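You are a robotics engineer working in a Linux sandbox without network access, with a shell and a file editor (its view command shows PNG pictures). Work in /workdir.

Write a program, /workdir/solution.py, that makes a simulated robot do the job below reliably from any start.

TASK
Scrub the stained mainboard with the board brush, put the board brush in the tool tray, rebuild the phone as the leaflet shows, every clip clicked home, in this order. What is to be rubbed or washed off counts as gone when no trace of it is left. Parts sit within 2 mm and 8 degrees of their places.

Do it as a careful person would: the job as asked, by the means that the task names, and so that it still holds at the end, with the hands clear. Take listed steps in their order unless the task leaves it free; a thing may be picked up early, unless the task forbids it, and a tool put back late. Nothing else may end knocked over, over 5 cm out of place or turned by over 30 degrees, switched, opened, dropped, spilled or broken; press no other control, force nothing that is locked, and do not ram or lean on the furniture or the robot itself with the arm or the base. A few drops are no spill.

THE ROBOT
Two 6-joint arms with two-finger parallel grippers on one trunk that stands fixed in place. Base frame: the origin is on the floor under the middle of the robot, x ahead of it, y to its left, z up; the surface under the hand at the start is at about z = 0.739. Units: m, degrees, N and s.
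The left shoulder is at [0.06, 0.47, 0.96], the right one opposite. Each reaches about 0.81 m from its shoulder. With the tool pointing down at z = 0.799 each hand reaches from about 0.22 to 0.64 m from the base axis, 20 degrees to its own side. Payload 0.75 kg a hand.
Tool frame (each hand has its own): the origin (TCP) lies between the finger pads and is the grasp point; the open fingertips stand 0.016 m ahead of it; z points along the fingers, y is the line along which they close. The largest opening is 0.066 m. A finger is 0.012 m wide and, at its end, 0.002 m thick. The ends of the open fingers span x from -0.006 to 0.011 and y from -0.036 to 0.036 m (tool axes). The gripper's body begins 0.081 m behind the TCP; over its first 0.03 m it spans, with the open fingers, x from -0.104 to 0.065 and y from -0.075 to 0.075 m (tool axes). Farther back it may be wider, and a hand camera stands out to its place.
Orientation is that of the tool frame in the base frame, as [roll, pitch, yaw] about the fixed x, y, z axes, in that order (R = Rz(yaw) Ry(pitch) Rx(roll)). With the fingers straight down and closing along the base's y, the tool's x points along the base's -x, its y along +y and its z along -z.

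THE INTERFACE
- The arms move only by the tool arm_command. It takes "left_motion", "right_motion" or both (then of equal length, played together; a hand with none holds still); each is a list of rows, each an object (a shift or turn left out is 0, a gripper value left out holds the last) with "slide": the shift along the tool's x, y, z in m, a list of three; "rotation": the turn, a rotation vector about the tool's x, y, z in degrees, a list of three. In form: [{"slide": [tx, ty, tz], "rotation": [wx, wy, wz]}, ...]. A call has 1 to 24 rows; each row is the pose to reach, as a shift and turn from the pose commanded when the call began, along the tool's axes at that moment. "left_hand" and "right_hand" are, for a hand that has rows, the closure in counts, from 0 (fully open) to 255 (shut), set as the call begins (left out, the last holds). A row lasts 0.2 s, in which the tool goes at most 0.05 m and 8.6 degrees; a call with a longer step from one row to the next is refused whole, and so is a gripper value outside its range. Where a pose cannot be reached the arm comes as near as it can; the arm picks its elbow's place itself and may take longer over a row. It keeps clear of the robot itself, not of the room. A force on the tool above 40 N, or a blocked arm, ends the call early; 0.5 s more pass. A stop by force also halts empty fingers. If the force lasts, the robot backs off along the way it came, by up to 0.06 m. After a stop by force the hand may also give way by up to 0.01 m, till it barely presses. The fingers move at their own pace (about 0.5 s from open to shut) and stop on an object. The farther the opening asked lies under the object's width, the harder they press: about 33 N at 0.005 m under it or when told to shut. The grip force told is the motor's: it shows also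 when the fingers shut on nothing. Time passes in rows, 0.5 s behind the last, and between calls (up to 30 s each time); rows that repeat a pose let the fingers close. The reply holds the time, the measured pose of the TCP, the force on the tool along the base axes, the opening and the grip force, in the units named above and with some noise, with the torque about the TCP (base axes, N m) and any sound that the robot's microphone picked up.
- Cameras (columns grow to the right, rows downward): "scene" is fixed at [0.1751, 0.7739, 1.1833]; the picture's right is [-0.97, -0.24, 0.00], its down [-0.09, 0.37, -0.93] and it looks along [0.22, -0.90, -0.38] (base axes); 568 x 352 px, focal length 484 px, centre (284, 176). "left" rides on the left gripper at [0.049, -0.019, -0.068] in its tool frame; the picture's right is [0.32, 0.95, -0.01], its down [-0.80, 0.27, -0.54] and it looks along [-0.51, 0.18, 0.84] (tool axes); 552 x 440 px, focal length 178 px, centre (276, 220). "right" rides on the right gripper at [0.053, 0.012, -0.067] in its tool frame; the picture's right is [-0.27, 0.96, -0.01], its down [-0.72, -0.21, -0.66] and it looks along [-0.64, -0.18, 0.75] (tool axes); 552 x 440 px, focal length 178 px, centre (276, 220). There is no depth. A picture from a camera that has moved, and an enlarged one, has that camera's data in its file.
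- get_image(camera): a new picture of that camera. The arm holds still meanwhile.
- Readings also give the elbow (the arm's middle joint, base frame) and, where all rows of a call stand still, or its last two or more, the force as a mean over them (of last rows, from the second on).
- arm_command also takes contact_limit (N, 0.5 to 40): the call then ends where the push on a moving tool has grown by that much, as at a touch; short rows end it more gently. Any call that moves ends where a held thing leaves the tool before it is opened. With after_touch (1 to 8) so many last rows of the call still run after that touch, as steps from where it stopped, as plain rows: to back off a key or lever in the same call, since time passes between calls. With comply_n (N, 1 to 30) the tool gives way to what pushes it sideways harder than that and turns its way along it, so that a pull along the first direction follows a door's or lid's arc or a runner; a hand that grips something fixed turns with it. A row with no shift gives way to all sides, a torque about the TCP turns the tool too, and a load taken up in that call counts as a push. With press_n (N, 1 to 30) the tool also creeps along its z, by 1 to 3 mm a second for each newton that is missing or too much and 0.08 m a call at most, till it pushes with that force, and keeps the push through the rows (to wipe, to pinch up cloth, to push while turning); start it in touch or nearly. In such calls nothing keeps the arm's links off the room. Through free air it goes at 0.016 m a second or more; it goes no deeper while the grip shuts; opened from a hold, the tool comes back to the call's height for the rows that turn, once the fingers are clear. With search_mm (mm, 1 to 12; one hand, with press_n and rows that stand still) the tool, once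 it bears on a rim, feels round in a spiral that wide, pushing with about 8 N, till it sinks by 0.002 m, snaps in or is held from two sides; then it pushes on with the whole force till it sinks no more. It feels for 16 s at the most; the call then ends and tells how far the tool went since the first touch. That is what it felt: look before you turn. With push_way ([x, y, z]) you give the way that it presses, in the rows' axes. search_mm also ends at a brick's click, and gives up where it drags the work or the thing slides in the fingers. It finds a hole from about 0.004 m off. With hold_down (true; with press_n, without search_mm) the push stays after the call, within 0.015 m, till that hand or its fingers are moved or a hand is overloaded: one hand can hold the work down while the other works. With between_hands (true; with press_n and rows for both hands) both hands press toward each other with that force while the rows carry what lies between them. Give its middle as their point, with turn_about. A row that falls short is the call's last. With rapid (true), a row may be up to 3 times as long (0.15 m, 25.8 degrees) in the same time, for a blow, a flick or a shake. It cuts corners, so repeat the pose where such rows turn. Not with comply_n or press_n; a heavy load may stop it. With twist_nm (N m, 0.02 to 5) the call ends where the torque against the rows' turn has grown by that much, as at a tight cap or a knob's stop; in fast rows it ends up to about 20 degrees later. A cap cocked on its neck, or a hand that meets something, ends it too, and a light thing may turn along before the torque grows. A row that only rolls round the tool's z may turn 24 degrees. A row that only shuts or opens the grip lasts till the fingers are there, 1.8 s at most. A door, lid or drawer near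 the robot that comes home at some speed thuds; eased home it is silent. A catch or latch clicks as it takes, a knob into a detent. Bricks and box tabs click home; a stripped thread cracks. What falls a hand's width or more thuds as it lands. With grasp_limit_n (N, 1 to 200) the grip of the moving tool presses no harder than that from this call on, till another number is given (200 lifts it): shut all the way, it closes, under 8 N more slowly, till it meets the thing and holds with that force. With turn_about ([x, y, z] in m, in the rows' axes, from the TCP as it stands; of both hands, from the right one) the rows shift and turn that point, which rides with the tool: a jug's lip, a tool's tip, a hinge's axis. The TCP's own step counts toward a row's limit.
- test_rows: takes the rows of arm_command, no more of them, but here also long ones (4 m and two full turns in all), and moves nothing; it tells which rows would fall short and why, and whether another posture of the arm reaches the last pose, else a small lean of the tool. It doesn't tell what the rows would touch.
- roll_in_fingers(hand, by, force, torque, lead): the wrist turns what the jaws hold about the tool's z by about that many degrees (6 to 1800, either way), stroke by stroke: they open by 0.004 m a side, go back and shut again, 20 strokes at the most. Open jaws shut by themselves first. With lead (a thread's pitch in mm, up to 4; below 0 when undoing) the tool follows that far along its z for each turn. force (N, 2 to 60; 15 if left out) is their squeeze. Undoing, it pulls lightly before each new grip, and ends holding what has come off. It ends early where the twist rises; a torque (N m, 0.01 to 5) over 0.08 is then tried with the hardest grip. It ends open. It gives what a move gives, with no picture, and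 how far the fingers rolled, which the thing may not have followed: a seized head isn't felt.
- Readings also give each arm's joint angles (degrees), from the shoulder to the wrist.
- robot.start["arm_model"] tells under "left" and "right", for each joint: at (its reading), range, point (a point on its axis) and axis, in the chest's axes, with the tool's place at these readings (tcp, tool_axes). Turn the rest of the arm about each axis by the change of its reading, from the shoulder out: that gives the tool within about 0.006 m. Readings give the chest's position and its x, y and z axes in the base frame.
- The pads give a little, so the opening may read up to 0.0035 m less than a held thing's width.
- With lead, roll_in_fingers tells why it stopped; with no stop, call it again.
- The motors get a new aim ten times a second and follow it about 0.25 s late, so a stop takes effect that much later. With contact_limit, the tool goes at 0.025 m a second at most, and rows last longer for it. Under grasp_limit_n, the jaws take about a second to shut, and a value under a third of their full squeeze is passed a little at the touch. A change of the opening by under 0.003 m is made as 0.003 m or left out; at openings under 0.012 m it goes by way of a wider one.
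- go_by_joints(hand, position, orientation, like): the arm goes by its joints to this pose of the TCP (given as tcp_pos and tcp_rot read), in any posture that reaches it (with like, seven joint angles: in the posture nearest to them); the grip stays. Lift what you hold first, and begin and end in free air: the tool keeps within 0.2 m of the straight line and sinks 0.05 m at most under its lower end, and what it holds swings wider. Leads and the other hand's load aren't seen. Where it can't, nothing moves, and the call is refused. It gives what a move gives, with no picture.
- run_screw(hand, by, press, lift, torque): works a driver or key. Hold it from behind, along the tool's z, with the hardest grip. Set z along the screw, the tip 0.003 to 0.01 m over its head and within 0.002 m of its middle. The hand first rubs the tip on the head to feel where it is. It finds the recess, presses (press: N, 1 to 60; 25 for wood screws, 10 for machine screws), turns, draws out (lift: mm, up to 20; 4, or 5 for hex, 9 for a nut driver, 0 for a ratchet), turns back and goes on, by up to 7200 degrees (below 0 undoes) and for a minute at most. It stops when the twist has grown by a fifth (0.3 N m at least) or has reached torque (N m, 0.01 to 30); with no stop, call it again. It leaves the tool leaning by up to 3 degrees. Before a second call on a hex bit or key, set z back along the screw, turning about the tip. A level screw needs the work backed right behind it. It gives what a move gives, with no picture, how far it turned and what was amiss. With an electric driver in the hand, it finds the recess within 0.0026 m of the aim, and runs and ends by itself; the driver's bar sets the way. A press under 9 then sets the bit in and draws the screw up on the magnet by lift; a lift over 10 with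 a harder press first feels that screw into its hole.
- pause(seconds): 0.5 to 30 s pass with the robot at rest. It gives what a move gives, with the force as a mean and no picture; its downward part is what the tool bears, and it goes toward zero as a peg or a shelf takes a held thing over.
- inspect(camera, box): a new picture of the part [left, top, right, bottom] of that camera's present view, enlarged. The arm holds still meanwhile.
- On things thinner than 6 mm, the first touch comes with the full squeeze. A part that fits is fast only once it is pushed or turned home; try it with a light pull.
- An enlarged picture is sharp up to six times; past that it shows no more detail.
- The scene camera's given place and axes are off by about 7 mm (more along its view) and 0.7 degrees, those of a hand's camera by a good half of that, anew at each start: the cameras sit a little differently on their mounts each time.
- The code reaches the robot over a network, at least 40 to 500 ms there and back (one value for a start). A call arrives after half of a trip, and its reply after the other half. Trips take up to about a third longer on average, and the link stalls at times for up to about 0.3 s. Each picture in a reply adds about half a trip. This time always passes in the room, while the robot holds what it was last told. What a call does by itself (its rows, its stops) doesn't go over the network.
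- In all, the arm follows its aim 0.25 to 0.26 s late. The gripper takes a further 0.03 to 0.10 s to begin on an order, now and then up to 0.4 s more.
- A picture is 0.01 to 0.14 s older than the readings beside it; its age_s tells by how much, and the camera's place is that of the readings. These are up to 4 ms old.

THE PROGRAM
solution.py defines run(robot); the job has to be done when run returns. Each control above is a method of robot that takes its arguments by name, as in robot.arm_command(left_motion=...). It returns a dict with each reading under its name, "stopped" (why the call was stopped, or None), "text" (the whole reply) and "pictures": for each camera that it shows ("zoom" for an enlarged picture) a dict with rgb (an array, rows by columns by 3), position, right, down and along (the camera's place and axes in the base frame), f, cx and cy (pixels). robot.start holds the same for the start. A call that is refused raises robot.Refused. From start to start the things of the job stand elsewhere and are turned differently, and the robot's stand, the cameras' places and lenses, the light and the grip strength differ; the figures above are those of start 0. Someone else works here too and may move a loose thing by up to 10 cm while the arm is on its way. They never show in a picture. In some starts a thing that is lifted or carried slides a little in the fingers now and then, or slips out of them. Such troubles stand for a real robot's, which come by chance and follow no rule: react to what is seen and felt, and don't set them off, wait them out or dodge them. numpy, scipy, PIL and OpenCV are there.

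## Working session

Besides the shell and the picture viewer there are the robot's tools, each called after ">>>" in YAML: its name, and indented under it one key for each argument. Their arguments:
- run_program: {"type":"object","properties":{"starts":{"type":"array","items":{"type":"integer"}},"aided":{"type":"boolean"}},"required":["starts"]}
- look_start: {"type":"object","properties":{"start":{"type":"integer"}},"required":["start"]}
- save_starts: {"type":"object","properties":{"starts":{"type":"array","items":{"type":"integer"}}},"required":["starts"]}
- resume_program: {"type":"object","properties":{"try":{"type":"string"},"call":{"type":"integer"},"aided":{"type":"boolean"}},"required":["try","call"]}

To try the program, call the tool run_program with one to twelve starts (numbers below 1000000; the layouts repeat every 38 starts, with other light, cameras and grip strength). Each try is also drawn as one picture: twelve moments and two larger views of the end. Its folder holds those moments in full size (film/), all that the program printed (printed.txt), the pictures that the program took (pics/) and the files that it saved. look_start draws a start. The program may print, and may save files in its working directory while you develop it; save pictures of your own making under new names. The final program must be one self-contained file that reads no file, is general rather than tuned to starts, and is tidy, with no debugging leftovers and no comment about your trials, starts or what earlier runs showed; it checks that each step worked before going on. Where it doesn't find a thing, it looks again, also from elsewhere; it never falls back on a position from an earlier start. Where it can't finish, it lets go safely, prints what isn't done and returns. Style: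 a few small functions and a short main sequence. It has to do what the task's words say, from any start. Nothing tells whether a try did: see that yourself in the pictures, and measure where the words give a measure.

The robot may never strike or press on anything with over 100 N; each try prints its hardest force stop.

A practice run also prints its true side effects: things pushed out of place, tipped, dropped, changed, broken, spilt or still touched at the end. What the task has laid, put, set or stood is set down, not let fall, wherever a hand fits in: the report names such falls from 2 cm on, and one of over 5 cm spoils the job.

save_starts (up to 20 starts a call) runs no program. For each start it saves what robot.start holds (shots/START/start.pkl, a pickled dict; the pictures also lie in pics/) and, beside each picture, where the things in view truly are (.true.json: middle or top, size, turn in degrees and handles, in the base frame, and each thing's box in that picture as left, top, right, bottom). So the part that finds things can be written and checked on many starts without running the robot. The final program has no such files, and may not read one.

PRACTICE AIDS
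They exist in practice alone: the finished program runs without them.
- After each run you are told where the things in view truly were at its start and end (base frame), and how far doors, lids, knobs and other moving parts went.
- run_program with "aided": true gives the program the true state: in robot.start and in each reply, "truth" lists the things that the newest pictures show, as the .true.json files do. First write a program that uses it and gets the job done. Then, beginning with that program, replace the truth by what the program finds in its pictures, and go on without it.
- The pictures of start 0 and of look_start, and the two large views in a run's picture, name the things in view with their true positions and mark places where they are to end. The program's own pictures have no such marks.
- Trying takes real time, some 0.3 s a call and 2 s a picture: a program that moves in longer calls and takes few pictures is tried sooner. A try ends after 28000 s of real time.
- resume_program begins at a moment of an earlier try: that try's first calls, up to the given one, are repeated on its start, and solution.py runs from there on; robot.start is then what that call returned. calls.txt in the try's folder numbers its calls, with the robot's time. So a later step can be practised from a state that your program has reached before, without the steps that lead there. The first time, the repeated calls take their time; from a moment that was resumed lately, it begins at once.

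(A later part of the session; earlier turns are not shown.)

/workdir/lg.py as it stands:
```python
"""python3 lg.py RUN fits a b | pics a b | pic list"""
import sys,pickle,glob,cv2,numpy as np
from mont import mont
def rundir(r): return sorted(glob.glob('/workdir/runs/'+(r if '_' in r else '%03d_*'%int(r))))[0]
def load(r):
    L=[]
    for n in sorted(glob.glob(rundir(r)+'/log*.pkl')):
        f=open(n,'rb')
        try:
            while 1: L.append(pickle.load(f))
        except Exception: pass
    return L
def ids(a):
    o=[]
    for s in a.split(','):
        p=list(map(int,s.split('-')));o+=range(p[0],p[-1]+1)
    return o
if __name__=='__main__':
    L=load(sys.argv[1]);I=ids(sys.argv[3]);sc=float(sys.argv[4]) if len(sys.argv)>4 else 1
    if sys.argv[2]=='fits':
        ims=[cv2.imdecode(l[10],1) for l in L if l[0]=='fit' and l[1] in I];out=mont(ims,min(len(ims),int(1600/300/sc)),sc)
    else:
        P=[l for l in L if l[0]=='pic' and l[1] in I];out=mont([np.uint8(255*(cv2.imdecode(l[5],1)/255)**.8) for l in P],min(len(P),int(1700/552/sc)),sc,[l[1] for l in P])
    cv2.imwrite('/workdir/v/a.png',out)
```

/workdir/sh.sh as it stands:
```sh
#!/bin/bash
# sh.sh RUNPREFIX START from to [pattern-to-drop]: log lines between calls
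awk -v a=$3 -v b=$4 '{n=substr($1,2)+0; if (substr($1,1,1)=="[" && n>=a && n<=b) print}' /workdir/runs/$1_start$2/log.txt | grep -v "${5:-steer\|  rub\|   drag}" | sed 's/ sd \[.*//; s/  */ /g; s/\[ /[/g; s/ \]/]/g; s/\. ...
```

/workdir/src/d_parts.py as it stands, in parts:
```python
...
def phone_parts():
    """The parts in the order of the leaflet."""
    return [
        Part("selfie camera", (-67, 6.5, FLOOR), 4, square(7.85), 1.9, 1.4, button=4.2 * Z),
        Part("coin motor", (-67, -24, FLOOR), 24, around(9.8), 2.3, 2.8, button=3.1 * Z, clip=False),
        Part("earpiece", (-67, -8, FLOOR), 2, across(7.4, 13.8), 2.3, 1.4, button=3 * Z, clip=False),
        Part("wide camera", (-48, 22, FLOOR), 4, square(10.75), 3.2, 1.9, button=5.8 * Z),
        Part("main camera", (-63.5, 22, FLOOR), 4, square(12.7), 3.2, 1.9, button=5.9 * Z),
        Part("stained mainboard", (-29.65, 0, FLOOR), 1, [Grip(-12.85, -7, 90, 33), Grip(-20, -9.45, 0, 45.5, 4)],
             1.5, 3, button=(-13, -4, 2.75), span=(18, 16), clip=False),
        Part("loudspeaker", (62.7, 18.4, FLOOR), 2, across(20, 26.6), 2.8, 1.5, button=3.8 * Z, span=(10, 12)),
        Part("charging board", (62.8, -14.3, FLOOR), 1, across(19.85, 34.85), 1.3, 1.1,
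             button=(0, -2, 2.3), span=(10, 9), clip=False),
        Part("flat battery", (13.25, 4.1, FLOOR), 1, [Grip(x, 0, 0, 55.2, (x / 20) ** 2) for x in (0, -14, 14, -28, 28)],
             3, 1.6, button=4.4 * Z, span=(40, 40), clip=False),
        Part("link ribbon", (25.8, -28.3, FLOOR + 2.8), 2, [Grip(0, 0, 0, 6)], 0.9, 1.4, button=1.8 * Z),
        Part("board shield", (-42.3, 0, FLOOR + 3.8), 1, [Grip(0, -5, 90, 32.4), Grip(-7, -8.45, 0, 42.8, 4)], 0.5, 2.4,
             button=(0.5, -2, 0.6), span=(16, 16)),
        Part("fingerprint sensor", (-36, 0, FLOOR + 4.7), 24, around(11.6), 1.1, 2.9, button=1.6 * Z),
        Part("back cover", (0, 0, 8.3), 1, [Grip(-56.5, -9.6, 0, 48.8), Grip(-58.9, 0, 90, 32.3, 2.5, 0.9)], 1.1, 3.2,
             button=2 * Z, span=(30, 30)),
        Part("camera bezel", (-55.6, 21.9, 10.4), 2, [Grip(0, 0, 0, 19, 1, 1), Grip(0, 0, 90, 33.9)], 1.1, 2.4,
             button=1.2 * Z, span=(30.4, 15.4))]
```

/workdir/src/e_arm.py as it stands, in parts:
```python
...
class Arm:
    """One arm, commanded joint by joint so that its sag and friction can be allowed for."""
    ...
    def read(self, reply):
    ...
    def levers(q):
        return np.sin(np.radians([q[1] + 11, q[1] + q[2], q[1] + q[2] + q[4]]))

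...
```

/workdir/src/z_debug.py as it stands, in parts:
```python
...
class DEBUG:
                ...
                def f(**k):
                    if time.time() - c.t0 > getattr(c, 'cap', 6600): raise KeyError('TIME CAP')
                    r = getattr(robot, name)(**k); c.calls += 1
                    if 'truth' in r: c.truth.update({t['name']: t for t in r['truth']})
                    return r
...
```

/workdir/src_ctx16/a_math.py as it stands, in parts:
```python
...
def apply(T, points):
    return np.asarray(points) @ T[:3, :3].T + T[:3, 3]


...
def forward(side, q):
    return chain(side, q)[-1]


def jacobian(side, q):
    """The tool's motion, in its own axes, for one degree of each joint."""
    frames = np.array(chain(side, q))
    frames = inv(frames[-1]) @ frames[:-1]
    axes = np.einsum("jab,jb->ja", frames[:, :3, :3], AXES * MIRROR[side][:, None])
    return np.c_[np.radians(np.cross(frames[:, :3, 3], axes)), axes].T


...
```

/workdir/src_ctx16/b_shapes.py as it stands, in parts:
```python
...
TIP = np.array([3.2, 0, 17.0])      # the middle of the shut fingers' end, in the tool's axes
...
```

```bash
cd /workdir && cat > t75.py <<'E'
"""moves between calls: tip, force, q - command"""
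from off import *
np.set_printoptions(precision=1,suppress=True,linewidth=200)
L=lg.load(sys.argv[1]);a,z=map(int,sys.argv[2:4])
for l in L:
    if l[0]=='move' and a<=l[1]<=z: print(l[1],apply(l[6],TIP),'F',l[5],'c-q',np.array2string(l[3]-l[4],precision=2),'op %.1f'%l[9])
E
timeout 100 python3 t75.py 046_start295 2689 2718
```

```text
2690 [437.2  45.7 743.7] F [ 4.9  4.6 -0.2] c-q [ 0.02 -1.23  0.05  0.75 -0.19 -0.94] op 18.8
2691 [436.1  45.3 743.2] F [-0.6 -1.  -0.5] c-q [ 0.04 -1.22 -0.8   0.25  0.   -0.49] op 18.8
2692 [436.7  46.8 738.9] F [ -9.  -10.9   4.7] c-q [ 0.03 -0.39 -1.17 -0.08 -0.07  0.16] op 18.8
2693 [436.7  46.5 737.9] F [-8.2 -9.5 11.5] c-q [ 0.05  0.41  0.04  0.09 -0.26 -0.09] op 18.8
2694 [436.7  46.5 737.9] F [-6.7 -9.7  6.5] c-q [ 0.01 -0.2  -0.62  0.2  -0.29 -0.07] op 18.5
2696 [436.3  45.3 740.7] F [ 8.2  8.6 -6.3] c-q [ 0.02 -2.42 -0.02  0.45 -0.37 -0.2 ] op 18.8
2697 [434.1  44.7 741.5] F [ 0.7  0.9 -6.3] c-q [ 0.02 -2.28 -0.78 -0.25 -0.48  0.74] op 18.8
2698 [436.2  46.5 743.5] F [-2.1 -2.4 -0.2] c-q [ 0.06 -1.24 -0.62 -0.54 -0.44  0.53] op 18.8
2699 [435.1  45.9 743. ] F [-3.2 -3.9 -0.4] c-q [ 0.02 -1.22 -0.83 -0.65 -0.09  0.63] op 18.8
2700 [436.   46.2 743.5] F [-2.  -3.4 -0.8] c-q [-0.   -1.44 -0.74 -0.28 -0.19  0.58] op 18.8
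2701 [436.4  44.2 742.8] F [-3.2 -3.6 -1. ] c-q [ 0.06 -1.24 -0.79  0.2  -0.3  -0.14] op 18.8
2702 [437.1  45.3 744.4] F [-7.1 -9.4  1.7] c-q [ 0.03 -1.02 -0.52  0.7  -0.67 -0.63] op 18.8
2703 [436.2  46.4 741.7] F [-2.  -2.8  3.6] c-q [ 0.03 -0.43 -0.78 -0.01  0.2  -0.07] op 18.8
2704 [436.5  45.5 742.5] F [ 6.9  7.3 -6.7] c-q [ 0.03 -2.28 -0.79 -0.01  0.11  0.42] op 18.8
2705 [436.2  45.7 742.7] F [-1.3 -1.5 -0.9] c-q [ 0.04 -1.26 -0.81  0.14 -0.09  0.07] op 18.8
2706 [437.3  48.  737.6] F [-10.3 -12.3   7.4] c-q [ 0.02 -0.66 -0.78 -0.09 -0.32 -0.12] op 18.8
2707 [437.   46.3 740. ] F [ 6.   7.2 -6.5] c-q [ 0.04 -2.51  0.05  0.46 -0.57 -0.29] op 18.8
2708 [437.   47.  744.9] F [ 6.2  8.1 -6.3] c-q [ 0.04 -2.14 -0.79 -0.09  0.4  -0.16] op 18.8
2709 [435.8  42.9 738.6] F [ -9.3 -11.7   3.7] c-q [ 0.06 -0.78 -0.48  0.48 -0.66 -0.53] op 18.8
2710 [432.4  47.6 740.2] F [ 9.5 10.9 -5.9] c-q [ 0.03 -2.52  0.04  0.46 -0.38 -0.46] op 18.8
2711 [434.8  46.3 743.7] F [ 9.3 14.1 -6.4] c-q [-0.51 -2.21 -0.06 -0.17 -0.51  0.01] op 18.8
2712 [436.5  45.3 743.8] F [ 1.2  0.4 -1.1] c-q [-0.07 -1.35 -0.77 -0.35 -0.12  0.13] op 18.8
2713 [437.4  47.  738.6] F [-7.9 -8.3  4.1] c-q [-0.15 -0.49 -1.23 -0.06  0.04  0.09] op 18.8
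2714 [436.7  45.4 744. ] F [ 9.4 11.3 -6.6] c-q [-0.15 -1.94 -0.67  0.24  0.07 -0.02] op 18.8
2715 [435.6  46.6 744.1] F [ 1.2  2.8 -2.1] c-q [-0.17 -1.37 -0.77 -0.24  0.18  0.38] op 18.8
2716 [436.1  44.9 742.9] F [ 0.4  1.4 -1.6] c-q [-0.14 -1.16 -0.94 -0.08  0.21  0.09] op 18.8
2717 [436.9  47.2 738.6] F [ -9.5 -10.7   3.8] c-q [-0.16 -0.54 -1.18 -0.34  0.12  0.28] op 18.8
2718 [436.6  46.5 742.5] F [ 8.1 11.5 -7.3] c-q [-0.14 -2.35 -0.04  0.11 -0.28  0.04] op 18.8
```

```bash
cd /workdir && W=130 ./sh.sh 046 278 860 1220 "steer\|  load\|hover\|MISFIT\|touch\|press\|drag\|rose\|CHANGES\|fit " | sed 's/ like / /; s/INSPECT/I/; s/ score//' | head -40;  W=170 ./sh.sh 046 278 2600 3090 "steer\|  load\|fit \|   drag\|CHANGES" | sed 's/ like / /; s/INSPECT/I/; s/ score//; s/board shield/bs/' | head -50
```

```text
[873] FEEL wide 0.03 lean -31 left [-0.5 0.4 5.8]
[880] before [-0.63 -0.52 -0.13 -0.23 1.37 0.42] low 1.22 [4.4 0 -0.7]
[881] SHUT wide 10.1 of 10.8
[897] I 122 wide h54 1.54 2 [404.8 169.6 4.9] off 13 tilt 178 yaw -28 true [398 173.] 180 -28.0
[904] plan wide left STOP [-118 50 0.] [56 -40 0.] 10.75 cost 12.3
[921] FEEL wide 0.20 lean 50 left [5.6 -1.6 10.3]
[930] before [0.06 -0.25 0.16 -0.94 -0.11 -0.01] low 1.04 [4.9 -0.8 -3.7]
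[931] SHUT wide 10.1 of 10.8
[946] I 128 wide h54 1.29 2 [463.5 139.7 3.4] off 8 tilt 89 yaw 148 true [455 141.] 90 148.0
[952] I 129 wide h54 1.31 4 [462.8 139.8 3.4] off 7 tilt 90 yaw 39 true [455 141.] 90 148.0
[960] plan wide left STOP [-121 -35 0.] [-54 35 0.] 10.75 cost 4.1
[988] before [-0.17 -0.79 0.37 -0.85 -0.24 0.14] low 2.98 [3.6 -6 -1.4]
[989] SHUT wide 10.1 of 10.8
[1007] I 135 wide h54 1.53 2 [439.6 -42.1 -0.1] off 9 tilt 2 yaw 35 true [434 -40.] 0 -144.0
[1014] plan wide left direct [-10 40 0.] [-38 40 -0.] 15.049999999999999 cost 5.6
[1036] FEEL wide 0.37 lean 40 left [2.9 -4.7 8.2]
[1041] before [0.37 0.09 -0.54 0.17 -0.36 0.2] low 1.52 [3.9 -6.1 -1.9]
[1042] SHUT wide 10.1 of 15.0
[1044] TROUBLE the wide sits askew in the fingers
[1061] I 141 wide h54 1.52 2 [478.6 -65.1 -0.5] off 1 tilt 2 yaw 61 true [474 -61.] 0 151.0
[1068] plan wide left direct [-74 40 0.] [-38 40 -0.] 15.049999999999999 cost 5.5
[1089] FEEL wide -0.31 lean 41 left [-1.9 1.1 12.1]
[1095] before [0.47 -0.17 -0.42 -0.4 -0.85 -0.66] low 1.38 [5.1 -4.6 -0.1]
[1096] SHUT wide 10.1 of 15.0
[1099] TROUBLE the wide sits askew in the fingers
[1116] I 147 wide h54 1.47 2 [471.2 -47.8 -0.4] off 7 tilt 1 yaw 106 true [467 -44.] 0 107.0
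[1123] plan wide left direct [-29 40 0.] [-38 40 -0.] 15.049999999999999 cost 5.5
[1145] FEEL wide 0.14 lean 41 left [-2.9 2.4 12.7]
[1150] before [0.17 0.78 0.18 -0.11 -0.65 0.59] low 1.02 [5.5 -7.8 -1.9]
[1151] SHUT wide 10.1 of 15.0
[1154] TROUBLE the wide sits askew in the fingers
[1171] I 153 wide h54 1.48 2 [483.4 -59.8 -0.9] off 2 tilt 3 yaw 34 true [479 -56.] 0 34.0
[1178] plan wide right direct [-11 40 0.] [52 40 0.] 15.049999999999999 cost 6.7
[1199] FEEL wide 0.90 lean 39 right [-2.1 -3 9.]
[1204] before [0.09 0.08 -0.35 -0.07 0.23 -0.05] low 1.50 [3.8 4 -2.5]
[1205] SHUT wide 14.5 of 15.0
[2612] MISFIT 366 bs q 0.83 c 0.00 [-0.6 -0 -0 -0 -0.4 -1.3] [-42.4 -0.8 7 -1.] tilt 0
[2657] touch right [0.43 0.85 6.63] height 6.59
[2671] MISFIT 372 bs q 0.83 c 0.00 [-0.6 -0 0 -0 -0.5 -1.3] [-42.4 -0.8 7 -1.] tilt 0
[2698] touch right [0.54 0.36 4.53] height 4.43
[2699] press [35 40 1.] [-2.53 -0.43 -4.2] 7:-4.2/7
[2715] MISFIT 378 bs q 0.78 c 0.00 [-0.8 0.3 -0.6 0 -1 -2.7] [-42.4 -0.8 7 -2.] tilt 0
[2742] touch right [0.69 1.21 8.02] height 7.90
[2756] MISFIT 384 bs q 0.79 c 0.00 [-0.9 0.4 -0.8 0.1 -1 -2.7] [-42.4 -0.8 7 -2.] tilt 0
[2783] touch right [0.65 1.29 7.71] height 7.60
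[2784] press [34 40 0.] [-3.67 -1.22 -7.56] 7:-7.6/5
[2798] MISFIT 390 bs q 0.79 c 0.00 [-0.9 0.4 -0.9 0.1 -1 -2.7] [-43.4 -0.7 7 -2.] tilt 0
[2825] touch right [-0.25 0.06 3.94] height 3.82
[2840] MISFIT 396 bs q 0.79 c 0.00 [-0.7 0.3 -1.2 0.1 -1 -2.8] [-42.4 -0.8 7 -2.] tilt 0
[2867] touch right [0.72 0.92 5.8] height 5.74
[2868] press [34 40 0.] [-2.86 -0.36 -5.91] 7:-5.9/5
[2870] TROUBLE the bs does not go home
[2880] plan bs right direct [5 45 -1.] [8 45 0.] 32.4 cost 8.1
[2908] FEEL bs -1.11 lean 46 right [7.9 10.7 10.6]
[2910] before [-1.98 2.76 2.51 -1.36 -0.66 -0.4] low 0.25 [-9.2 -11.1 9.5]
[2911] SHUT bs 31.9 of 32.4
[2914] rose 18.0
[2925] TROUBLE the phone frame is not where it was
[2943] I 407 bs h78 1.54 2 [434.5 116.4 0.] off 6 tilt 0 yaw -48 true [429 120.] 0 -48.0
[2943] plan bs right direct [42 45 0.] [8 45 0.] 32.4 cost 4.1
[2968] FEEL bs -0.70 lean 45 right [-4.1 -7.3 14.]
[2972] before [-0.83 0.6 0.74 -1.1 0.43 -1.97] low -0.16 [-6.9 -13.9 12.9]
[2973] SHUT bs 31.6 of 32.4
[2976] rose 20.2
[3000] TEXT ['stopped in row 1 (right hand): the held thing left the tool; the commanded pose is now the measured one']
[3000] TROUBLE stopped in row 1 (right hand): the held thing left the tool; the commanded pose is now the measured one
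[3015] MISFIT 421 bs q 0.82 c 0.00 [-0.3 0.2 1.2 0.2 -0.1 0.4] [-43.4 -0.7 7 1.] tilt 0
[3035] touch right [1.47 2.53 1.49] height 1.29
[3037] TEXT ['heard: snap']
[3038] press [38 40 1.] [-0.21 0.45 -1.8] 7:-0.4/13 12:-1.7/18C 17:-1.8/23C
[3052] MISFIT 427 bs q 0.80 c 0.00 [0.1 -0 0.2 -0.1 0.1 2.6] [-42.4 -0.8 6 3.] tilt 0
[3052] CHECKPOINT 13 fingerprint sensor cpu 347
[3061] I 428 fingerprint sensor h280 1.30 2 [546.1 137 13.4] off 4 tilt 4 yaw 2 true [541 140.] 0 -90.0
[3067] I 429 fingerprint sensor h50 1.38 2 [545.8 136.6 11.8] off 0 tilt 6 yaw 6 true [541 140.] 0 -90.0
[3067] plan fingerprint sensor left direct [-9 35 0.] [-38 35 -0.] 11.6 cost 2.7
[3085] FEEL fingerprint sensor 0.38 lean 35 left [-0.3 -1.3 11.4]
```

```bash
cd /workdir && sed -i "s/,'op %.1f'%l\[9\])/,'q',np.round(l[4]))/" t75.py; timeout 100 python3 t75.py 046_start278 2680 2700;  W=200 ./sh.sh 046 278 2672 2699 "fit " | head; diff <(sed -n '/^def touch/,/^def press/p' src_ctx16/g_hand.py) <(sed -n '/^def touch/,/^def press/p' src/g_hand.py)
```

```text
2680 [569.6  10.1 807.2] F [ 8.3  6.4 -4.8] c-q [-0.05 -0.76 -0.4   0.3  -0.58 -0.44] q [ 45.  53.  59. -10.  25.  20.]
2681 [571.7   6.1 783.4] F [-11.9 -12.9   3.8] c-q [-0.7   1.   -1.16  0.3  -0.26 -0.63] q [ 44.  56.  59. -10.  24.  20.]
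2682 [573.   6. 784.] F [0.7 0.6 3.4] c-q [-0.13  1.01 -0.31  0.32 -0.18 -0.68] q [ 44.  56.  59. -11.  24.  20.]
2683 [572.3   5.4 783. ] F [3.3 2.  2.3] c-q [-0.13  1.08 -0.63  0.76  0.06 -1.03] q [ 44.  56.  59. -11.  24.  20.]
2684 [572.3   5.4 782.9] F [4.4 2.1 3.3] c-q [-0.12  1.05 -0.53  0.56 -0.13 -0.95] q [ 44.  56.  59. -11.  24.  20.]
2685 [572.3   5.4 782.9] F [3.7 2.5 3.6] c-q [-0.12  1.05 -0.53  0.57 -0.12 -0.96] q [ 44.  56.  59. -11.  24.  20.]
2686 [572.3   5.4 782.9] F [3.3 1.7 2.9] c-q [-0.12  1.05 -0.53  0.57 -0.11 -0.96] q [ 44.  56.  59. -11.  24.  20.]
2687 [572.3   5.4 782.9] F [3.4 2.5 3.7] c-q [-0.12  1.05 -0.53  0.57 -0.1  -0.96] q [ 44.  56.  59. -11.  24.  20.]
2688 [572.3   5.4 782.9] F [4.5 2.2 3. ] c-q [-0.12  1.05 -0.53  0.57 -0.1  -0.96] q [ 44.  56.  59. -11.  24.  20.]
2689 [572.3   5.4 782.9] F [2.9 2.1 3.1] c-q [-0.12  1.05 -0.53  0.57 -0.09 -0.96] q [ 44.  56.  59. -11.  24.  20.]
2690 [572.3   5.4 782.9] F [3.5 1.2 3.6] c-q [-0.12  1.05 -0.53  0.57 -0.08 -0.96] q [ 44.  56.  59. -11.  24.  20.]
2691 [572.2   5.3 782.8] F [-1.9 -2.9  3.2] c-q [-0.12  1.05 -0.55  0.57 -0.08 -0.96] q [ 44.  56.  59. -11.  24.  20.]
2692 [572.2   5.3 782.8] F [-2.9 -3.1  3.1] c-q [-0.12  1.04 -0.53  0.55 -0.12 -0.95] q [ 44.  56.  59. -11.  24.  20.]
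2693 [572.2   5.3 782.8] F [-2.6 -3.3  2.9] c-q [-0.12  1.04 -0.53  0.55 -0.11 -0.95] q [ 44.  56.  59. -11.  24.  20.]
2694 [572.2   5.3 782.8] F [-2.1 -2.6  2.9] c-q [-0.12  1.04 -0.53  0.55 -0.11 -0.95] q [ 44.  56.  59. -11.  24.  20.]
2695 [572.2   5.3 782.8] F [-2.3 -2.2  2.3] c-q [-0.12  1.04 -0.53  0.55 -0.1  -0.95] q [ 44.  56.  59. -11.  24.  20.]
2696 [570.4   3.4 785.3] F [10.8 10.2 -6. ] c-q [-0.1  -0.77 -0.52  0.67 -0.21 -1.17] q [ 44.  56.  59. -10.  25.  20.]
2697 [571.5   4.8 775.9] F [ -9.9 -12.3   4.4] c-q [-0.15  0.93 -1.04  0.28 -0.5  -0.43] q [ 44.  57.  58. -11.  24.  21.]
2698 [571.    4.1 774.1] F [4.8 3.7 2.5] c-q [-0.16  0.78 -0.4   0.81 -0.06 -0.89] q [ 44.  57.  59. -11.  24.  22.]
2699 [569.2   2.3 769.9] F [-5.4 -8.   7.4] c-q [-0.13  1.47  0.25  0.24 -0.27 -0.28] q [ 44.  57.  58. -11.  25.  22.]
2700 [571.2   4.5 777.8] F [ 8.1  8.6 -5.6] c-q [-0.15 -0.91 -0.5   0.33 -0.59 -0.53] q [ 45.  56.  58. -11.  24.  22.]
[2696] steer 15 from [-2.46 -0.91 -8.83 -0.22 0.81 0.13] to [0.27 0.19 -10.66 -0.41 -0.17 0.86] q [44 56 59 -10 25 20.]
[2698] touch right [0.54 0.36 4.53] height 4.43
[2699] press [35 40 1.] [-2.53 -0.43 -4.2] 7:-4.2/7
2c2
<     """Set the fingertips down lightly at the pose T. Gives how far over it they come to rest."""
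---
>     """Bear down lightly with the fingertips at the pose T. Gives how far over it they come to rest."""
4,9c4
<     for allowed in (1, 1.1, 1.2, 1.4, 1.7, np.inf):
<         arm.steer(raised(T, 5), fingertips(opening, 0), 0.6, 1, 15)
<         arm.rise(apply(T, TIP)[2] - arm.tip[2] - 0.5, pace=3)
<         if norm((arm.tip - apply(T, TIP))[:2]) < allowed + opening / 10:
<             break
<         arm.rise(5)
---
>     alight(arm, T, 1 + opening / 10)
```

```bash
cd /workdir && cat > t76.py <<'E'
"""command drift: (c-q) - sag - force part, for the shoulder and elbow"""
from off import *
np.set_printoptions(precision=1,suppress=True,linewidth=200)
for run in sorted(glob.glob('runs/'+sys.argv[1]+'*')):
    L=lg.load(run[5:]);out=[]
    for side in ('left','right'):
        M=[l for l in L if l[0]=='move' and l[2]==side];d=[]
        for l in M:
            q=l[4];f=-l[5]@forward(side,q)[:3,:3];give=np.degrees(jacobian(side,q).T)@np.r_[f,0,0,0]/Arm.STIFFNESS
            d.append((l[3]-q-Arm.SAG@Arm.levers(q)-give)[:3])
        d=np.array(d)
        if len(d)<9: continue
        from scipy.ndimage import median_filter
        m=median_filter(d,(9,1));bad=abs(m).max(1)>.6;k=0
        while k<len(M):
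            if bad[k]:
                j=k
                while j<len(M) and bad[j:j+8].any(): j+=1
                if j-k>6: out.append('%s %d-%d %s'%(side[0],M[k][1],M[j-1][1],np.median(m[k:j],0)))
                k=j
            k+=1
    print(run[-3:],*out)
E
timeout 250 python3 -u t76.py 046 | cut -c1-400
```

```text
190 l 301-396 [-0.1  0.9  0.1] l 552-604 [ 0.1  0.6 -0.1] l 832-951 [-0.4  0.6  0. ] l 1143-1155 [ 0.   0.9 -0.1] l 1242-1274 [-0.2  1.2 -0. ] l 1457-1483 [-0.1  1.2  0.1] l 1611-1625 [-0.4  2.7 -0. ] l 2263-2277 [-0.   1.1  0.2] l 2642-2652 [0.  1.  0.4] r 157-189 [0.1 1.1 0. ] r 373-421 [0.7 0.7 0.2] r 646-739 [-0.   0.4 -0. ] r 881-975 [0.  1.8 0.3] r 992-1008 [-0.5  1.4 -0. ] r 1056-1071 [-0.1
195 l 109-126 [-0.3  0.5  0. ] l 154-174 [1.1 0.2 0.1] l 250-276 [0.1 1.  0.1] l 419-596 [0.  0.8 0. ] l 623-637 [ 0.1  0.4 -0. ] l 745-768 [-0.1  1.2  0.2] l 836-857 [0.  0.9 0.2] l 921-947 [0.3 1.4 0.1] l 1152-1179 [0.1 0.9 0. ] l 1289-1320 [-0.   0.9  0.4] l 1538-1562 [0.4 1.  0.6] l 1671-1734 [0.1 0.8 0.1] l 2082-2124 [-0.1  0.3 -0. ] l 2253-2263 [0.5 0.9 0.1] l 2315-2353 [0.1 1.1 0.1] r 13-42
267 l 96-206 [-0.2  0.9  0.4] l 243-256 [-0.   0.1  0. ] l 276-284 [-0.   0.7  0. ] l 306-319 [ 0.   0.7 -0.1] l 1092-1112 [-0.3  1.   0.5] l 1152-1210 [ 0.  -0.2 -0.1] l 1231-1257 [0.2 0.6 0. ] l 1373-1379 [-0.3 -0.2 -0.6] l 1404-1443 [-0.1  0.2 -0.4] l 1455-1496 [0.1 0.9 0.2] l 1528-1538 [ 0.  -0.2 -0.6] l 1567-1595 [0.1 0.3 0.3] l 1630-1713 [0.2 0.5 0.6] l 1741-1780 [ 0.  -0.   0.6] l 1834-1979
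269 l 117-202 [0.  1.  0.1] l 241-254 [ 0.   0.1 -0.2] l 274-450 [-0.   0.7 -0.2] l 495-728 [-0.1  0.9  0.2] l 785-811 [ 0.   0.2 -0.6] l 829-860 [-0.3  0.6  0.1] l 934-955 [ 0.1  0.6 -0.1] l 997-1140 [-0.   0.8  0. ] l 1165-1295 [0.  1.  0.1] l 1384-1397 [ 0.   0.5 -0.5] l 1439-1464 [-0.   0.9  0.3] l 2123-2213 [0.1 0.6 0. ] l 2367-2434 [-0.2  0.6  0.2] l 2490-2529 [-0.1  0.4  0.6] r 615-623 [-0.
270 l 111-242 [-0.1  1.   0.4] l 258-280 [-0.   0.6  0.1] l 294-314 [-0.   0.6 -0.1] l 346-480 [-0.   0.8  0.2] l 504-562 [-0.3  0.1 -0.1] l 646-656 [ 0.1  0.3 -0.7] l 665-740 [ 0.1  0.5 -0.2] l 862-896 [ 0.1  1.  -0.1] l 1004-1058 [-0.1  0.7  0.2] l 1094-1116 [0.1 0.7 0.2] l 1129-1163 [0.  0.6 0. ] l 1263-1355 [ 0.1  0.2 -0.6] l 1442-1472 [-0.1  0.2 -0.5] l 1504-1511 [ 0.1 -0.3 -0.8] l 1521-1578 
276 l 116-212 [0.  0.8 0.2] l 238-260 [-0.   0.7 -0.2] l 278-286 [0.1 0.7 0.1] l 484-555 [0.  1.  0.1] l 650-683 [ 0.1  1.  -0.1] l 739-751 [-0.   0.5 -0.7] l 770-906 [0.1 0.8 0.3] l 1165-1173 [-0.9  0.5  0.4] l 1233-1263 [-0.2  1.   0. ] l 1285-1407 [-0.1  1.2  0.1] l 1454-1980 [0.  0.9 0.2] l 2042-2059 [-0.3 -0.2 -0.6] r 14-330 [0.  0.8 0. ] r 1474-1495 [0.2 0.7 0.3] r 1559-1589 [-0.   1.3  0.2]
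278 l 68-289 [0.1 1.3 0.1] l 311-332 [ 0.   0.7 -0.1] l 351-530 [-0.   0.2 -0.1] l 570-606 [-0.4  1.   0.4] l 675-701 [-0.1  0.8  0.4] l 735-759 [-0.6  0.1  0.2] l 831-858 [0.  1.1 0.2] l 927-937 [-0.7 -0.  -0.3] l 954-978 [-0.4  0.8  0.1] l 998-1030 [-0.4  0.7  0.1] l 1417-1475 [ 0.1  0.1 -0.5] l 1492-1636 [0.1 1.2 0.1] l 1675-1818 [-0.2  1.1  0.2] l 2938-3068 [-0.1  1.1  0.4] l 3165-3394 [-0.2  
279 l 75-214 [ 0.   1.1 -0.2] l 248-254 [ 0.2  0.6 -0.2] l 278-291 [ 0.   0.  -0.1] l 424-462 [0.1 0.6 0.1] l 520-557 [-0.2  0.8 -0.2] l 577-727 [ 0.1  0.4 -0. ] l 753-962 [-0.   0.5 -0.3] l 1019-1083 [0.3 1.2 0.2] l 1098-1111 [-0.2  0.7  0.3] l 1180-1197 [0.5 0.6 0.1] l 1255-1309 [0.1 0.7 0.1] l 1344-1484 [-0.   1.   0.1] l 1568-1636 [-0.   0.7 -0. ] l 1651-1791 [0.1 1.1 0.1] l 1827-2291 [0.1 1.1
281 l 172-202 [-0.   0.8  0. ] l 270-278 [-0.1  0.7 -0. ] l 395-432 [0.  1.  0.4] l 467-482 [ 0.2  1.1 -0. ] l 534-583 [-0.1  0.9  0.1] l 775-857 [-0.1  1.  -0. ] l 908-918 [-0.7 -0.4 -0.6] l 1029-1037 [ 0.1  0.  -0.7] l 1149-1173 [-0.   1.1  0.2] l 1369-1382 [ 0.3 -0.1 -0.7] l 1418-1451 [-0.1  0.2 -0.2] l 1525-1553 [-0.   1.1  0.1] l 1568-1608 [ 0.1  0.1 -0.6] l 1693-1779 [ 0.1  0.4 -0.6] l 1819-
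283 l 97-197 [-0.   0.8  0.2] l 276-288 [-0.1 -0.2 -0.2] l 407-436 [0.1 0.8 0.2] l 478-509 [-0.1 -0.5 -0.6] l 524-548 [ 0.  -0.  -0.7] l 558-651 [ 0.   1.2 -0.1] l 664-727 [-0.1  0.6  0.2] l 750-767 [-0.   0.6 -0.1] l 1353-1486 [0.1 0.8 0.2] l 1511-1963 [-0.1  0.7  0.1] l 2000-2024 [-0.   0.4  0.5] l 2118-2258 [ 0.   0.6 -0.1] l 2291-2301 [0.4 0.2 0.5] l 2511-2548 [ 0.1  0.1 -0.5] r 135-370 [0.  1
287 l 68-204 [-0.   0.8  0. ] l 374-402 [-0.   1.1  0. ] l 428-582 [-0.   1.   0.1] l 732-764 [-0.   0.5  0.2] l 796-804 [0.1 0.5 0.1] l 822-854 [ 0.4 -0.1 -0.4] l 884-1286 [-0.   0.8  0. ] l 1303-1372 [-0.1  0.9  0.2] l 1387-1456 [0.  0.9 0.1] l 1500-1765 [ 0.2  0.9 -0. ] l 1810-1848 [-0.1  0.9 -0.2] l 1913-2022 [-0.  1.  0.] l 2132-2144 [0.8 0.7 0.4] l 2157-2452 [-0.   0.9  0.2] l 2523-2574 [ 0.
295 l 45-247 [0.  0.6 0.1] l 280-417 [ 0.1  0.8 -0.1] l 434-714 [-0.3  0.3 -0.2] l 733-758 [ 0.   0.3 -0.2] l 782-858 [ 0.2  0.3 -0.1] l 922-972 [0.1 0.8 0.3] l 1122-1276 [-0.1  1.2 -0.3] l 1319-1435 [-0.1  0.7  0.5] l 1485-1741 [-0.1  0.8  0.2] l 1751-1900 [-0.   0.9  0.2] l 2665-3466 [-0.1  0.9 -0.2] r 13-332 [ 0.1  0.7 -0. ] r 361-481 [-0.5  1.1  0. ] r 494-517 [ 0.   0.5 -0.3] r 795-1089 [-0. 
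```

```bash
cd /workdir && grep -a TEXT runs/046_start278/log.txt | grep -v "heard" | cut -c1-220 | head; cat > t76.py <<'E'
"""steers that end far off"""
import sys,glob,re,numpy as np
for run in sorted(glob.glob('runs/'+sys.argv[1]+'*')):
    o=[]
    for m in re.finditer(r'\[(\d+) \d+s\]\s+steer (\d+) from \[(.*?)\] to \[(.*?)\] q \[(.*?)\]',open(run+'/log.txt').read()):
        e=np.array(m[4].split(),float)
        if abs(e[:3]).max()>4: o.append('%s:%s'%(m[1],np.round(e[:3]).astype(int)))
    if o: print(run[5:],*o[:9])
E
python3 t76.py "04[2346]" | cut -c1-250; timeout 100 python3 t75.py 046_start278 2530 2630 | cut -c1-120 | awk 'NR%2' | head -30
```

```text
[3000 5208s]   TEXT ['stopped in row 1 (right hand): the held thing left the tool; the commanded pose is now the measured one']
043_start158 1344:[-2 -1 -5]
043_start159 1812:[-5  7  3] 2403:[4 0 0]
043_start161 2017:[-4 -6 -2]
043_start168 2905:[-3  0 -8] 2922:[ 0  1 -5]
043_start171 2750:[ 2  0 -4] 2822:[ 1 -1 -4]
043_start180 2354:[ -1  -3 -18] 2371:[4 0 4] 2388:[ -4  -5 -39] 2405:[ -4  -5 -44]
046_start190 369:[-2  2 -7] 379:[-2  3 -7] 604:[ 0  0 -4] 872:[-1  2 -7] 882:[ 0  2 -8] 933:[-1  1 -6] 1068:[ 1 -4 -3] 1256:[ 1  3 -6] 1317:[ 4  1 -7]
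046_start195 159:[-1  4 -3]
046_start267 1576:[-2  0 -8] 2008:[1 0 6]
046_start269 2720:[ 0 -1 -4]
046_start270 1077:[ 0  8 -1] 1138:[-1  1 -6] 4309:[-4 -1 -7]
046_start278 2378:[ 0  0 -4] 2421:[ -1   0 -10] 2439:[ 1  1 -6] 2457:[ 0  0 -7] 2475:[-1  0 -8] 2493:[ 0 -1 -6] 2576:[ -1   0 -12] 2594:[ 1  0 -6] 2637:[ 0  1 -7]
046_start279 943:[ 6  2 -3]
046_start281 548:[-2  0 -5]
046_start287 2154:[-1  0 -4]
046_start295 1630:[-1  0 -4] 1657:[ 0  0 -4]
2530 [572.7   3.3 779.2] F [-1.3 -1.3  1.3] c-q [-0.12  0.68 -0.49  0.3  -0.56 -0.55] q [ 45.  56.  59. -12.  24.  21.]
2532 [573.    3.4 779.5] F [ 0.  -1.5  2.6] c-q [-0.12  0.7  -0.53  0.96 -0.19 -1.04] q [ 45.  56.  59. -12.  23.  21.]
2534 [573.    3.4 779.5] F [ 0.7 -1.6  2. ] c-q [-0.12  0.7  -0.53  1.01 -0.16 -1.05] q [ 45.  56.  59. -12.  23.  21.]
2536 [571.9   4.2 779.2] F [-6.3 -7.2  3.9] c-q [-0.16  1.14 -1.06  0.02 -0.44 -0.  ] q [ 45.  56.  59. -11.  24.  21.]
2538 [568.2   1.1 774.7] F [-4.4 -4.2 -2.8] c-q [ 0.01 -0.44 -0.75 -0.38 -0.6  -0.23] q [ 45.  57.  58. -10.  25.  19.]
2540 [470.7 -74.9 832.4] F [11.   7.9 -3.6] c-q [-0.07 -0.57  0.41 -0.32 -0.9   0.28] q [ 44.  30.  94.   2.  22. 102.]
2548 [554.   42.7 822. ] F [-13.2 -14.5   1.1] c-q [-0.15  1.21 -1.78  0.67  0.15 -0.94] q [ 47.  63.  32.  -0.  52. -94
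2556 [623.5 -15.3 789.2] F [-4.8 -2.5  4.6] c-q [-0.62  1.   -0.61  0.25 -0.09 -0.86] q [39. 62. 45. -1. 31.  7.]
2561 [570.9   4.9 784.9] F [-13.2 -12.2   3.9] c-q [-0.79  1.44 -1.83  0.5  -0.09 -0.84] q [ 45.  56.  59. -11.  23.  20
2563 [573.1   5.  784.1] F [-0.3 -2.   3.3] c-q [-0.12  1.1  -0.5   0.43 -0.14 -0.64] q [ 45.  56.  59. -12.  23.  21.]
2565 [572.7   4.8 783.2] F [-1.7 -3.3  3.2] c-q [-0.12  1.06 -0.53  0.02 -0.27 -0.46] q [ 45.  56.  59. -12.  23.  21.]
2567 [572.1   4.1 781.4] F [-6.8 -5.6  3.7] c-q [-0.12  0.95 -0.54 -0.08 -0.64 -0.3 ] q [ 45.  56.  59. -12.  23.  21.]
2569 [572.1   4.1 781.3] F [-5.5 -6.2  4. ] c-q [-0.12  0.94 -0.53 -0.07 -0.58 -0.27] q [ 45.  56.  59. -12.  23.  21.]
2571 [572.2   4.2 781.1] F [-3.7 -5.5  3.3] c-q [-0.12  0.91 -0.53 -0.15 -0.48 -0.21] q [ 45.  56.  59. -12.  23.  21.]
2573 [572.4   4.7 781.5] F [1.8 1.1 3.1] c-q [-0.13  0.9  -0.5  -0.06 -0.28 -0.34] q [ 45.  56.  59. -12.  23.  21.]
2575 [572.5   4.8 781.5] F [0.7 0.2 2.8] c-q [-0.12  0.9  -0.53 -0.14 -0.07 -0.27] q [ 45.  56.  59. -12.  23.  21.]
2577 [573.6   6.  777. ] F [-10.9 -11.9   5. ] c-q [-0.17  0.86 -0.8  -0.22 -0.72  0.09] q [ 45.  57.  59. -13.  22.  22
2579 [573.1   7.  789.3] F [-5.1 -6.   4. ] c-q [-0.28  1.01 -0.76  0.41 -0.41 -0.77] q [ 45.  56.  58. -11.  24.  20.]
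2581 [571.9   3.9 779.4] F [-7.2 -8.5  4.2] c-q [-0.17  0.76 -0.55  0.64 -0.61 -0.81] q [ 45.  56.  58. -12.  24.  21.]
2583 [572.4   4.5 779.8] F [2.6 2.7 2.2] c-q [-0.12  0.75 -0.55  0.26  0.05 -0.63] q [ 45.  57.  58. -12.  24.  21.]
2585 [572.4   4.4 779.8] F [1.8 3.2 2.7] c-q [-0.11  0.75 -0.54  0.22  0.07 -0.6 ] q [ 45.  57.  58. -12.  24.  21.]
2587 [572.5   3.2 779.2] F [-4.9 -5.2  2.7] c-q [-0.13  0.72 -0.52  0.52 -0.24 -0.48] q [ 45.  57.  58. -13.  24.  21.]
2589 [572.6   3.  779.1] F [-4.8 -5.8  3.2] c-q [-0.12  0.73 -0.53  1.   -0.41 -0.8 ] q [ 45.  57.  58. -13.  24.  21.]
2591 [572.6   3.  779.1] F [-4.4 -6.8  2.6] c-q [-0.12  0.73 -0.53  1.06 -0.42 -0.83] q [ 45.  57.  58. -13.  24.  21.]
2593 [572.4   3.1 779.1] F [3.  3.  1.2] c-q [-0.12  0.74 -0.53  0.99 -0.47 -0.79] q [ 45.  57.  58. -13.  24.  21.]
2595 [571.9   3.5 776.4] F [-9.3 -9.7  4. ] c-q [-0.16  1.02 -1.28  0.82 -0.32 -0.71] q [ 45.  57.  58. -13.  24.  22.]
2597 [569.2   1.  770.7] F [4.2 3.3 9.2] c-q [-0.15  1.62 -0.01  0.35  0.16 -0.33] q [ 45.  57.  59. -13.  24.  23.]
2599 [568.2   1.6 772.8] F [ 0.5  0.8 -5.9] c-q [-0.19 -1.   -1.   -0.25 -0.5  -0.  ] q [ 45.  57.  59. -13.  24.  23.]
2601 [469.9 -75.2 832.3] F [10.8  8.4 -3.2] c-q [-0.15 -0.46  0.2   0.32 -0.73 -0.47] q [ 44.  30.  94.   2.  22. 103.]
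2609 [557.5  46.5 826.3] F [-5.1 -5.5  2.7] c-q [-0.07  0.41  0.46  0.52 -0.74 -0.99] q [ 47.  65.  28.   0.  54. -94.]
```

```bash
cd /workdir && cat > t77.py <<'E'
from off import *
np.set_printoptions(precision=1,suppress=True,linewidth=200)
L=lg.load(sys.argv[1]);a,z=map(int,sys.argv[2:4]);o=[]
for l in L:
    if l[0]=='move' and a<=l[1]<=z:
        q=l[4];J=np.degrees(jacobian(l[2],q).T);R=forward(l[2],q)[:3,:3];give=J@np.r_[-l[5]@R,np.radians(-1000*np.array(l[8])@R)]/Arm.STIFFNESS
        d=(l[3]-q-Arm.SAG@Arm.levers(q));o.append((l[1],l[2][0],d[1],give[1],l[3][1],l[3][2]))
A=np.array([[x[3],1] for x in o]);k=np.linalg.lstsq(A,[x[2] for x in o],rcond=None)[0];print(k)
n=int(sys.argv[4])
print(' '.join('%d%s:%.1f(%.0f)'%(o[i][0],o[i][1],np.median([x[2]-k[0]*x[3] for x in o[i:i+n]]),max(x[4] for x in o[i:i+n])) for i in range(0,len(o),n)))
E
timeout 100 python3 t77.py 046_start278 1700 2900 12
```

```text
[1.3 1.2]
1700r:-0.1(66) 1724r:0.2(55) 1739r:0.5(66) 1768r:-0.1(59) 1784l:1.2(62) 1819l:0.0(59) 1833l:0.3(56) 1857r:0.3(64) 1882r:-0.1(55) 1900r:0.3(63) 1929r:0.7(55) 1959r:0.1(67) 1989r:0.1(63) 2004r:-0.1(63) 2016r:0.2(63) 2031r:0.2(63) 2043r:0.8(63) 2057r:0.4(63) 2069r:0.1(62) 2099r:0.4(57) 2113r:1.3(53) 2153r:0.3(64) 2175r:0.3(61) 2195r:0.2(62) 2222r:0.0(57) 2234r:1.0(62) 2279r:0.2(45) 2297r:0.7(60) 2321r:0.5(58) 2337r:1.4(69) 2360r:2.3(63) 2372r:2.2(64) 2397r:2.3(63) 2415r:2.1(58) 2427r:2.1(57) 2439r:2.1(58) 2451r:1.9(58) 2463r:2.3(57) 2475r:2.1(58) 2487r:1.9(59) 2499r:2.1(65) 2526r:1.9(58) 2538r:1.8(65) 2565r:2.0(57) 2577r:1.9(58) 2589r:1.8(59) 2601r:1.9(65) 2628r:2.0(58) 2640r:1.8(57) 2652r:2.0(65) 2676r:1.6(63) 2691r:1.9(59) 2706r:2.0(65) 2732r:2.1(58) 2744r:1.9(65) 2771r:2.0(58) 2783r:1.9(65) 2810r:1.9(57) 2822r:1.6(65) 2850r:1.8(57) 2862r:1.8(59) 2881r:0.4(70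)
```

```bash
cd /workdir && timeout 100 python3 t75.py 046_start278 2334 2362 | cut -c1-130; W=250 ./sh.sh 046 278 2330 2360 "fit " | head; ls runs/046_start278 | head -30 | tr '\n' ' '; sed -n '2345,2352p' runs/046_start278/calls.txt | cut -c1-200
```

```text
2335 [412.6 -33.  745.2] F [-0.2 -1.   5.9] c-q [ 0.02 -0.22 -0.28  0.49 -0.23  0.27] q [ 67.  58.  65. -47.  66. 116.]
2337 [412.6 -32.4 764.2] F [ 5.7 10.  -7.7] c-q [ 0.06 -2.63  0.58 -0.33 -0.29  0.01] q [ 67.  56.  65. -46.  68. 115.]
2340 [610.8   5.6 806.5] F [-24.5 -29.1   8.8] c-q [-0.32 -0.28  0.36 -0.36 -0.81  0.29] q [ 49.  69.  30. -36.  48.  60.]
2344 [627.7 -20.8 812.1] F [17.2 19.  -4.6] c-q [-0.7  -1.21  0.31 -0.02 -0.84 -0.11] q [ 46.  65.  38. -37.  43.  60.]
2348 [565.8   8.1 805.6] F [13.8 17.8 -6.9] c-q [-0.06 -1.23  0.77 -0.85 -0.69  0.98] q [ 52.  59.  51. -44.  41.  74.]
2349 [566.3   5.6 797.2] F [2.5 3.  3.5] c-q [-0.72  0.82  0.26 -0.43 -0.8   0.28] q [ 52.  59.  52. -45.  41.  75.]
2353 [567.3   6.9 796.5] F [-12.  -14.8   3.7] c-q [-0.34  0.46 -0.21 -0.45 -0.87  0.35] q [ 52.  60.  51. -45.  41.  75.]
2354 [568.3   2.3 790.2] F [-11.6 -16.2   4.8] c-q [ 0.02  0.48  0.1  -1.04 -0.9   0.68] q [ 52.  61.  50. -46.  42.  75.]
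2355 [567.9   2.2 786.6] F [-11.  -17.    4.6] c-q [-0.    0.54 -0.43 -0.33 -0.57 -0.41] q [ 52.  61.  50. -46.  42.  74.]
2356 [567.5   1.4 785.4] F [-10.8 -15.6   3.9] c-q [-0.05  0.68 -0.59 -0.04 -0.62 -0.52] q [ 52.  61.  50. -46.  43.  74.]
2357 [565.6   3.7 782.2] F [4.6 6.3 1.3] c-q [-0.64  0.4   0.31  0.1  -0.72  0.16] q [ 52.  61.  50. -46.  42.  74.]
2358 [566.3   0.5 781. ] F [-11.8 -14.2   4.6] c-q [-0.68  0.74 -0.62 -0.01 -0.58 -0.35] q [ 52.  61.  50. -45.  42.  74.]
2359 [567.9   1.7 781.2] F [-0.3 -0.8  3.4] c-q [-0.13  0.64 -0.21 -0.26 -0.51  0.46] q [ 52.  62.  50. -46.  42.  74.]
2360 [566.   -0.2 778.1] F [ -9.3 -13.2   3.2] c-q [-0.12  0.77 -0.53 -0.34 -0.54 -0.29] q [ 52.  62.  50. -45.  42.  74.]
2361 [566.5  -0.  777.1] F [-5.9 -7.7  2.8] c-q [-0.12  0.56 -0.16 -0.79 -0.89  0.38] q [ 52.  62.  50. -45.  43.  74.]
2362 [566.7  -0.6 776.8] F [-12.4 -17.4   3.8] c-q [-0.12  0.64 -0.41 -0.26 -0.73 -0.09] q [ 52.  62.  49. -45.  43.  73.]
[2330] steer 6 from [-1.9 -0.72 -3.33 -0.46 0.44 0.3] to [0 -0.85 -0.63 -0.51 -0.31 0.24] q [67 57 66 -47 67 116.]
[2332] FEEL board shield 0.13 lean 44 right [-4.1 -9.9 10.5]
[2334] before [1.2 2.69 -1.33 -0.01 0.97 0.22] low 0.06 [-4.6 -7.5 5.3]
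[2335] SHUT board shield 31.9 of 32.4
[2337] rose 19.0
[2339] load 0.53 0.64
[2352] load 0.51 0.65
calls.txt change267.png ck1284.pkl ck1428.pkl ck1605.pkl ck1777.pkl ck178.pkl ck1934.pkl ck2109.pkl ck2247.pkl ck3052.pkl ck3164.pkl ck3300.pkl ck3469.pkl ck378.pkl ck450.pkl ck566.pkl ck676.pkl ck832.pkl film film.png log.txt log00000.pkl log00381.pkl log00674.pkl log00943.pkl pics printed.txt room1014.png room1068.png 2345 4125.5 s pause
2346 4126.0 s inspect
2347 4126.7 s inspect
2348 4130.0 s arm_command
2349 4132.0 s arm_command
2350 4133.6 s pause
2351 4134.1 s inspect
2352 4134.8 s inspect
```

```bash
cd /workdir && cat > t78.py <<'E'
"""lasting drifts of the command"""
from off import *
from scipy.ndimage import percentile_filter as pf
np.set_printoptions(precision=1,suppress=True,linewidth=200)
for run in sorted(glob.glob('runs/'+sys.argv[1]+'*')):
    if run[-3:] in ('190','195') and '046' in run: continue
    M=[l for l in lg.load(run[5:]) if l[0]=='move']
    if not M: continue
    q=np.array([l[4] for l in M]);c=np.array([l[3] for l in M]);d=[]
    for l in M:
        J=np.degrees(jacobian(l[2],l[4]).T);R=forward(l[2],l[4])[:3,:3]
        d.append(l[3]-l[4]-Arm.SAG@Arm.levers(l[4])-J@np.r_[-l[5]@R,np.radians(-1000*np.array(l[8])@R)]/Arm.STIFFNESS)
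    d=np.array(d);d-=np.median(d,0);o=[]
    for j in (0,1,2):
        lo,hi=pf(d[:,j],20,21),pf(d[:,j],80,21);bad=(lo>.55)|(hi<-.55);k=0
        while k<len(M):
            if bad[k]:
                e=k
                while e<len(M) and bad[e:e+12].any(): e+=1
                w=slice(max(0,k-14),k+1)
                if e-k>4: o.append('j%d %s%d-%d %.1f max lift %.1f min elbow %.0f;'%(j,M[k][2][0],M[k][1],M[e-1][1],np.median(d[k:e,j]),c[w,1].max(),c[w,2].min()))
                k=e
            k+=1
    print(run[5:],*o)
E
timeout 400 python3 -u t78.py "04[346]" | cut -c1-330
```

```text
043_start154
043_start158
043_start159
043_start160
043_start161
043_start164
043_start167
043_start168 j1 l2896-2958 2.1 max lift 64.9 min elbow 31; j2 l1045-1059 -0.9 max lift 64.2 min elbow 31; j2 l2903-2920 0.9 max lift 56.7 min elbow 53; j2 l2947-2953 0.8 max lift 58.5 min elbow 49;
043_start171
043_start178
043_start180
043_start181
044_start193
044_start198
044_start202
044_start219
046_start267
046_start269
046_start270
046_start276
046_start278 j0 r2361-2372 -1.7 max lift 69.2 min elbow 30; j1 r2358-2867 1.6 max lift 69.2 min elbow 30; j2 r2362-2374 0.8 max lift 69.2 min elbow 30;
046_start279
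046_start281
046_start283
046_start287
046_start295 j2 r2211-2253 -0.9 max lift 65.2 min elbow 30;
```

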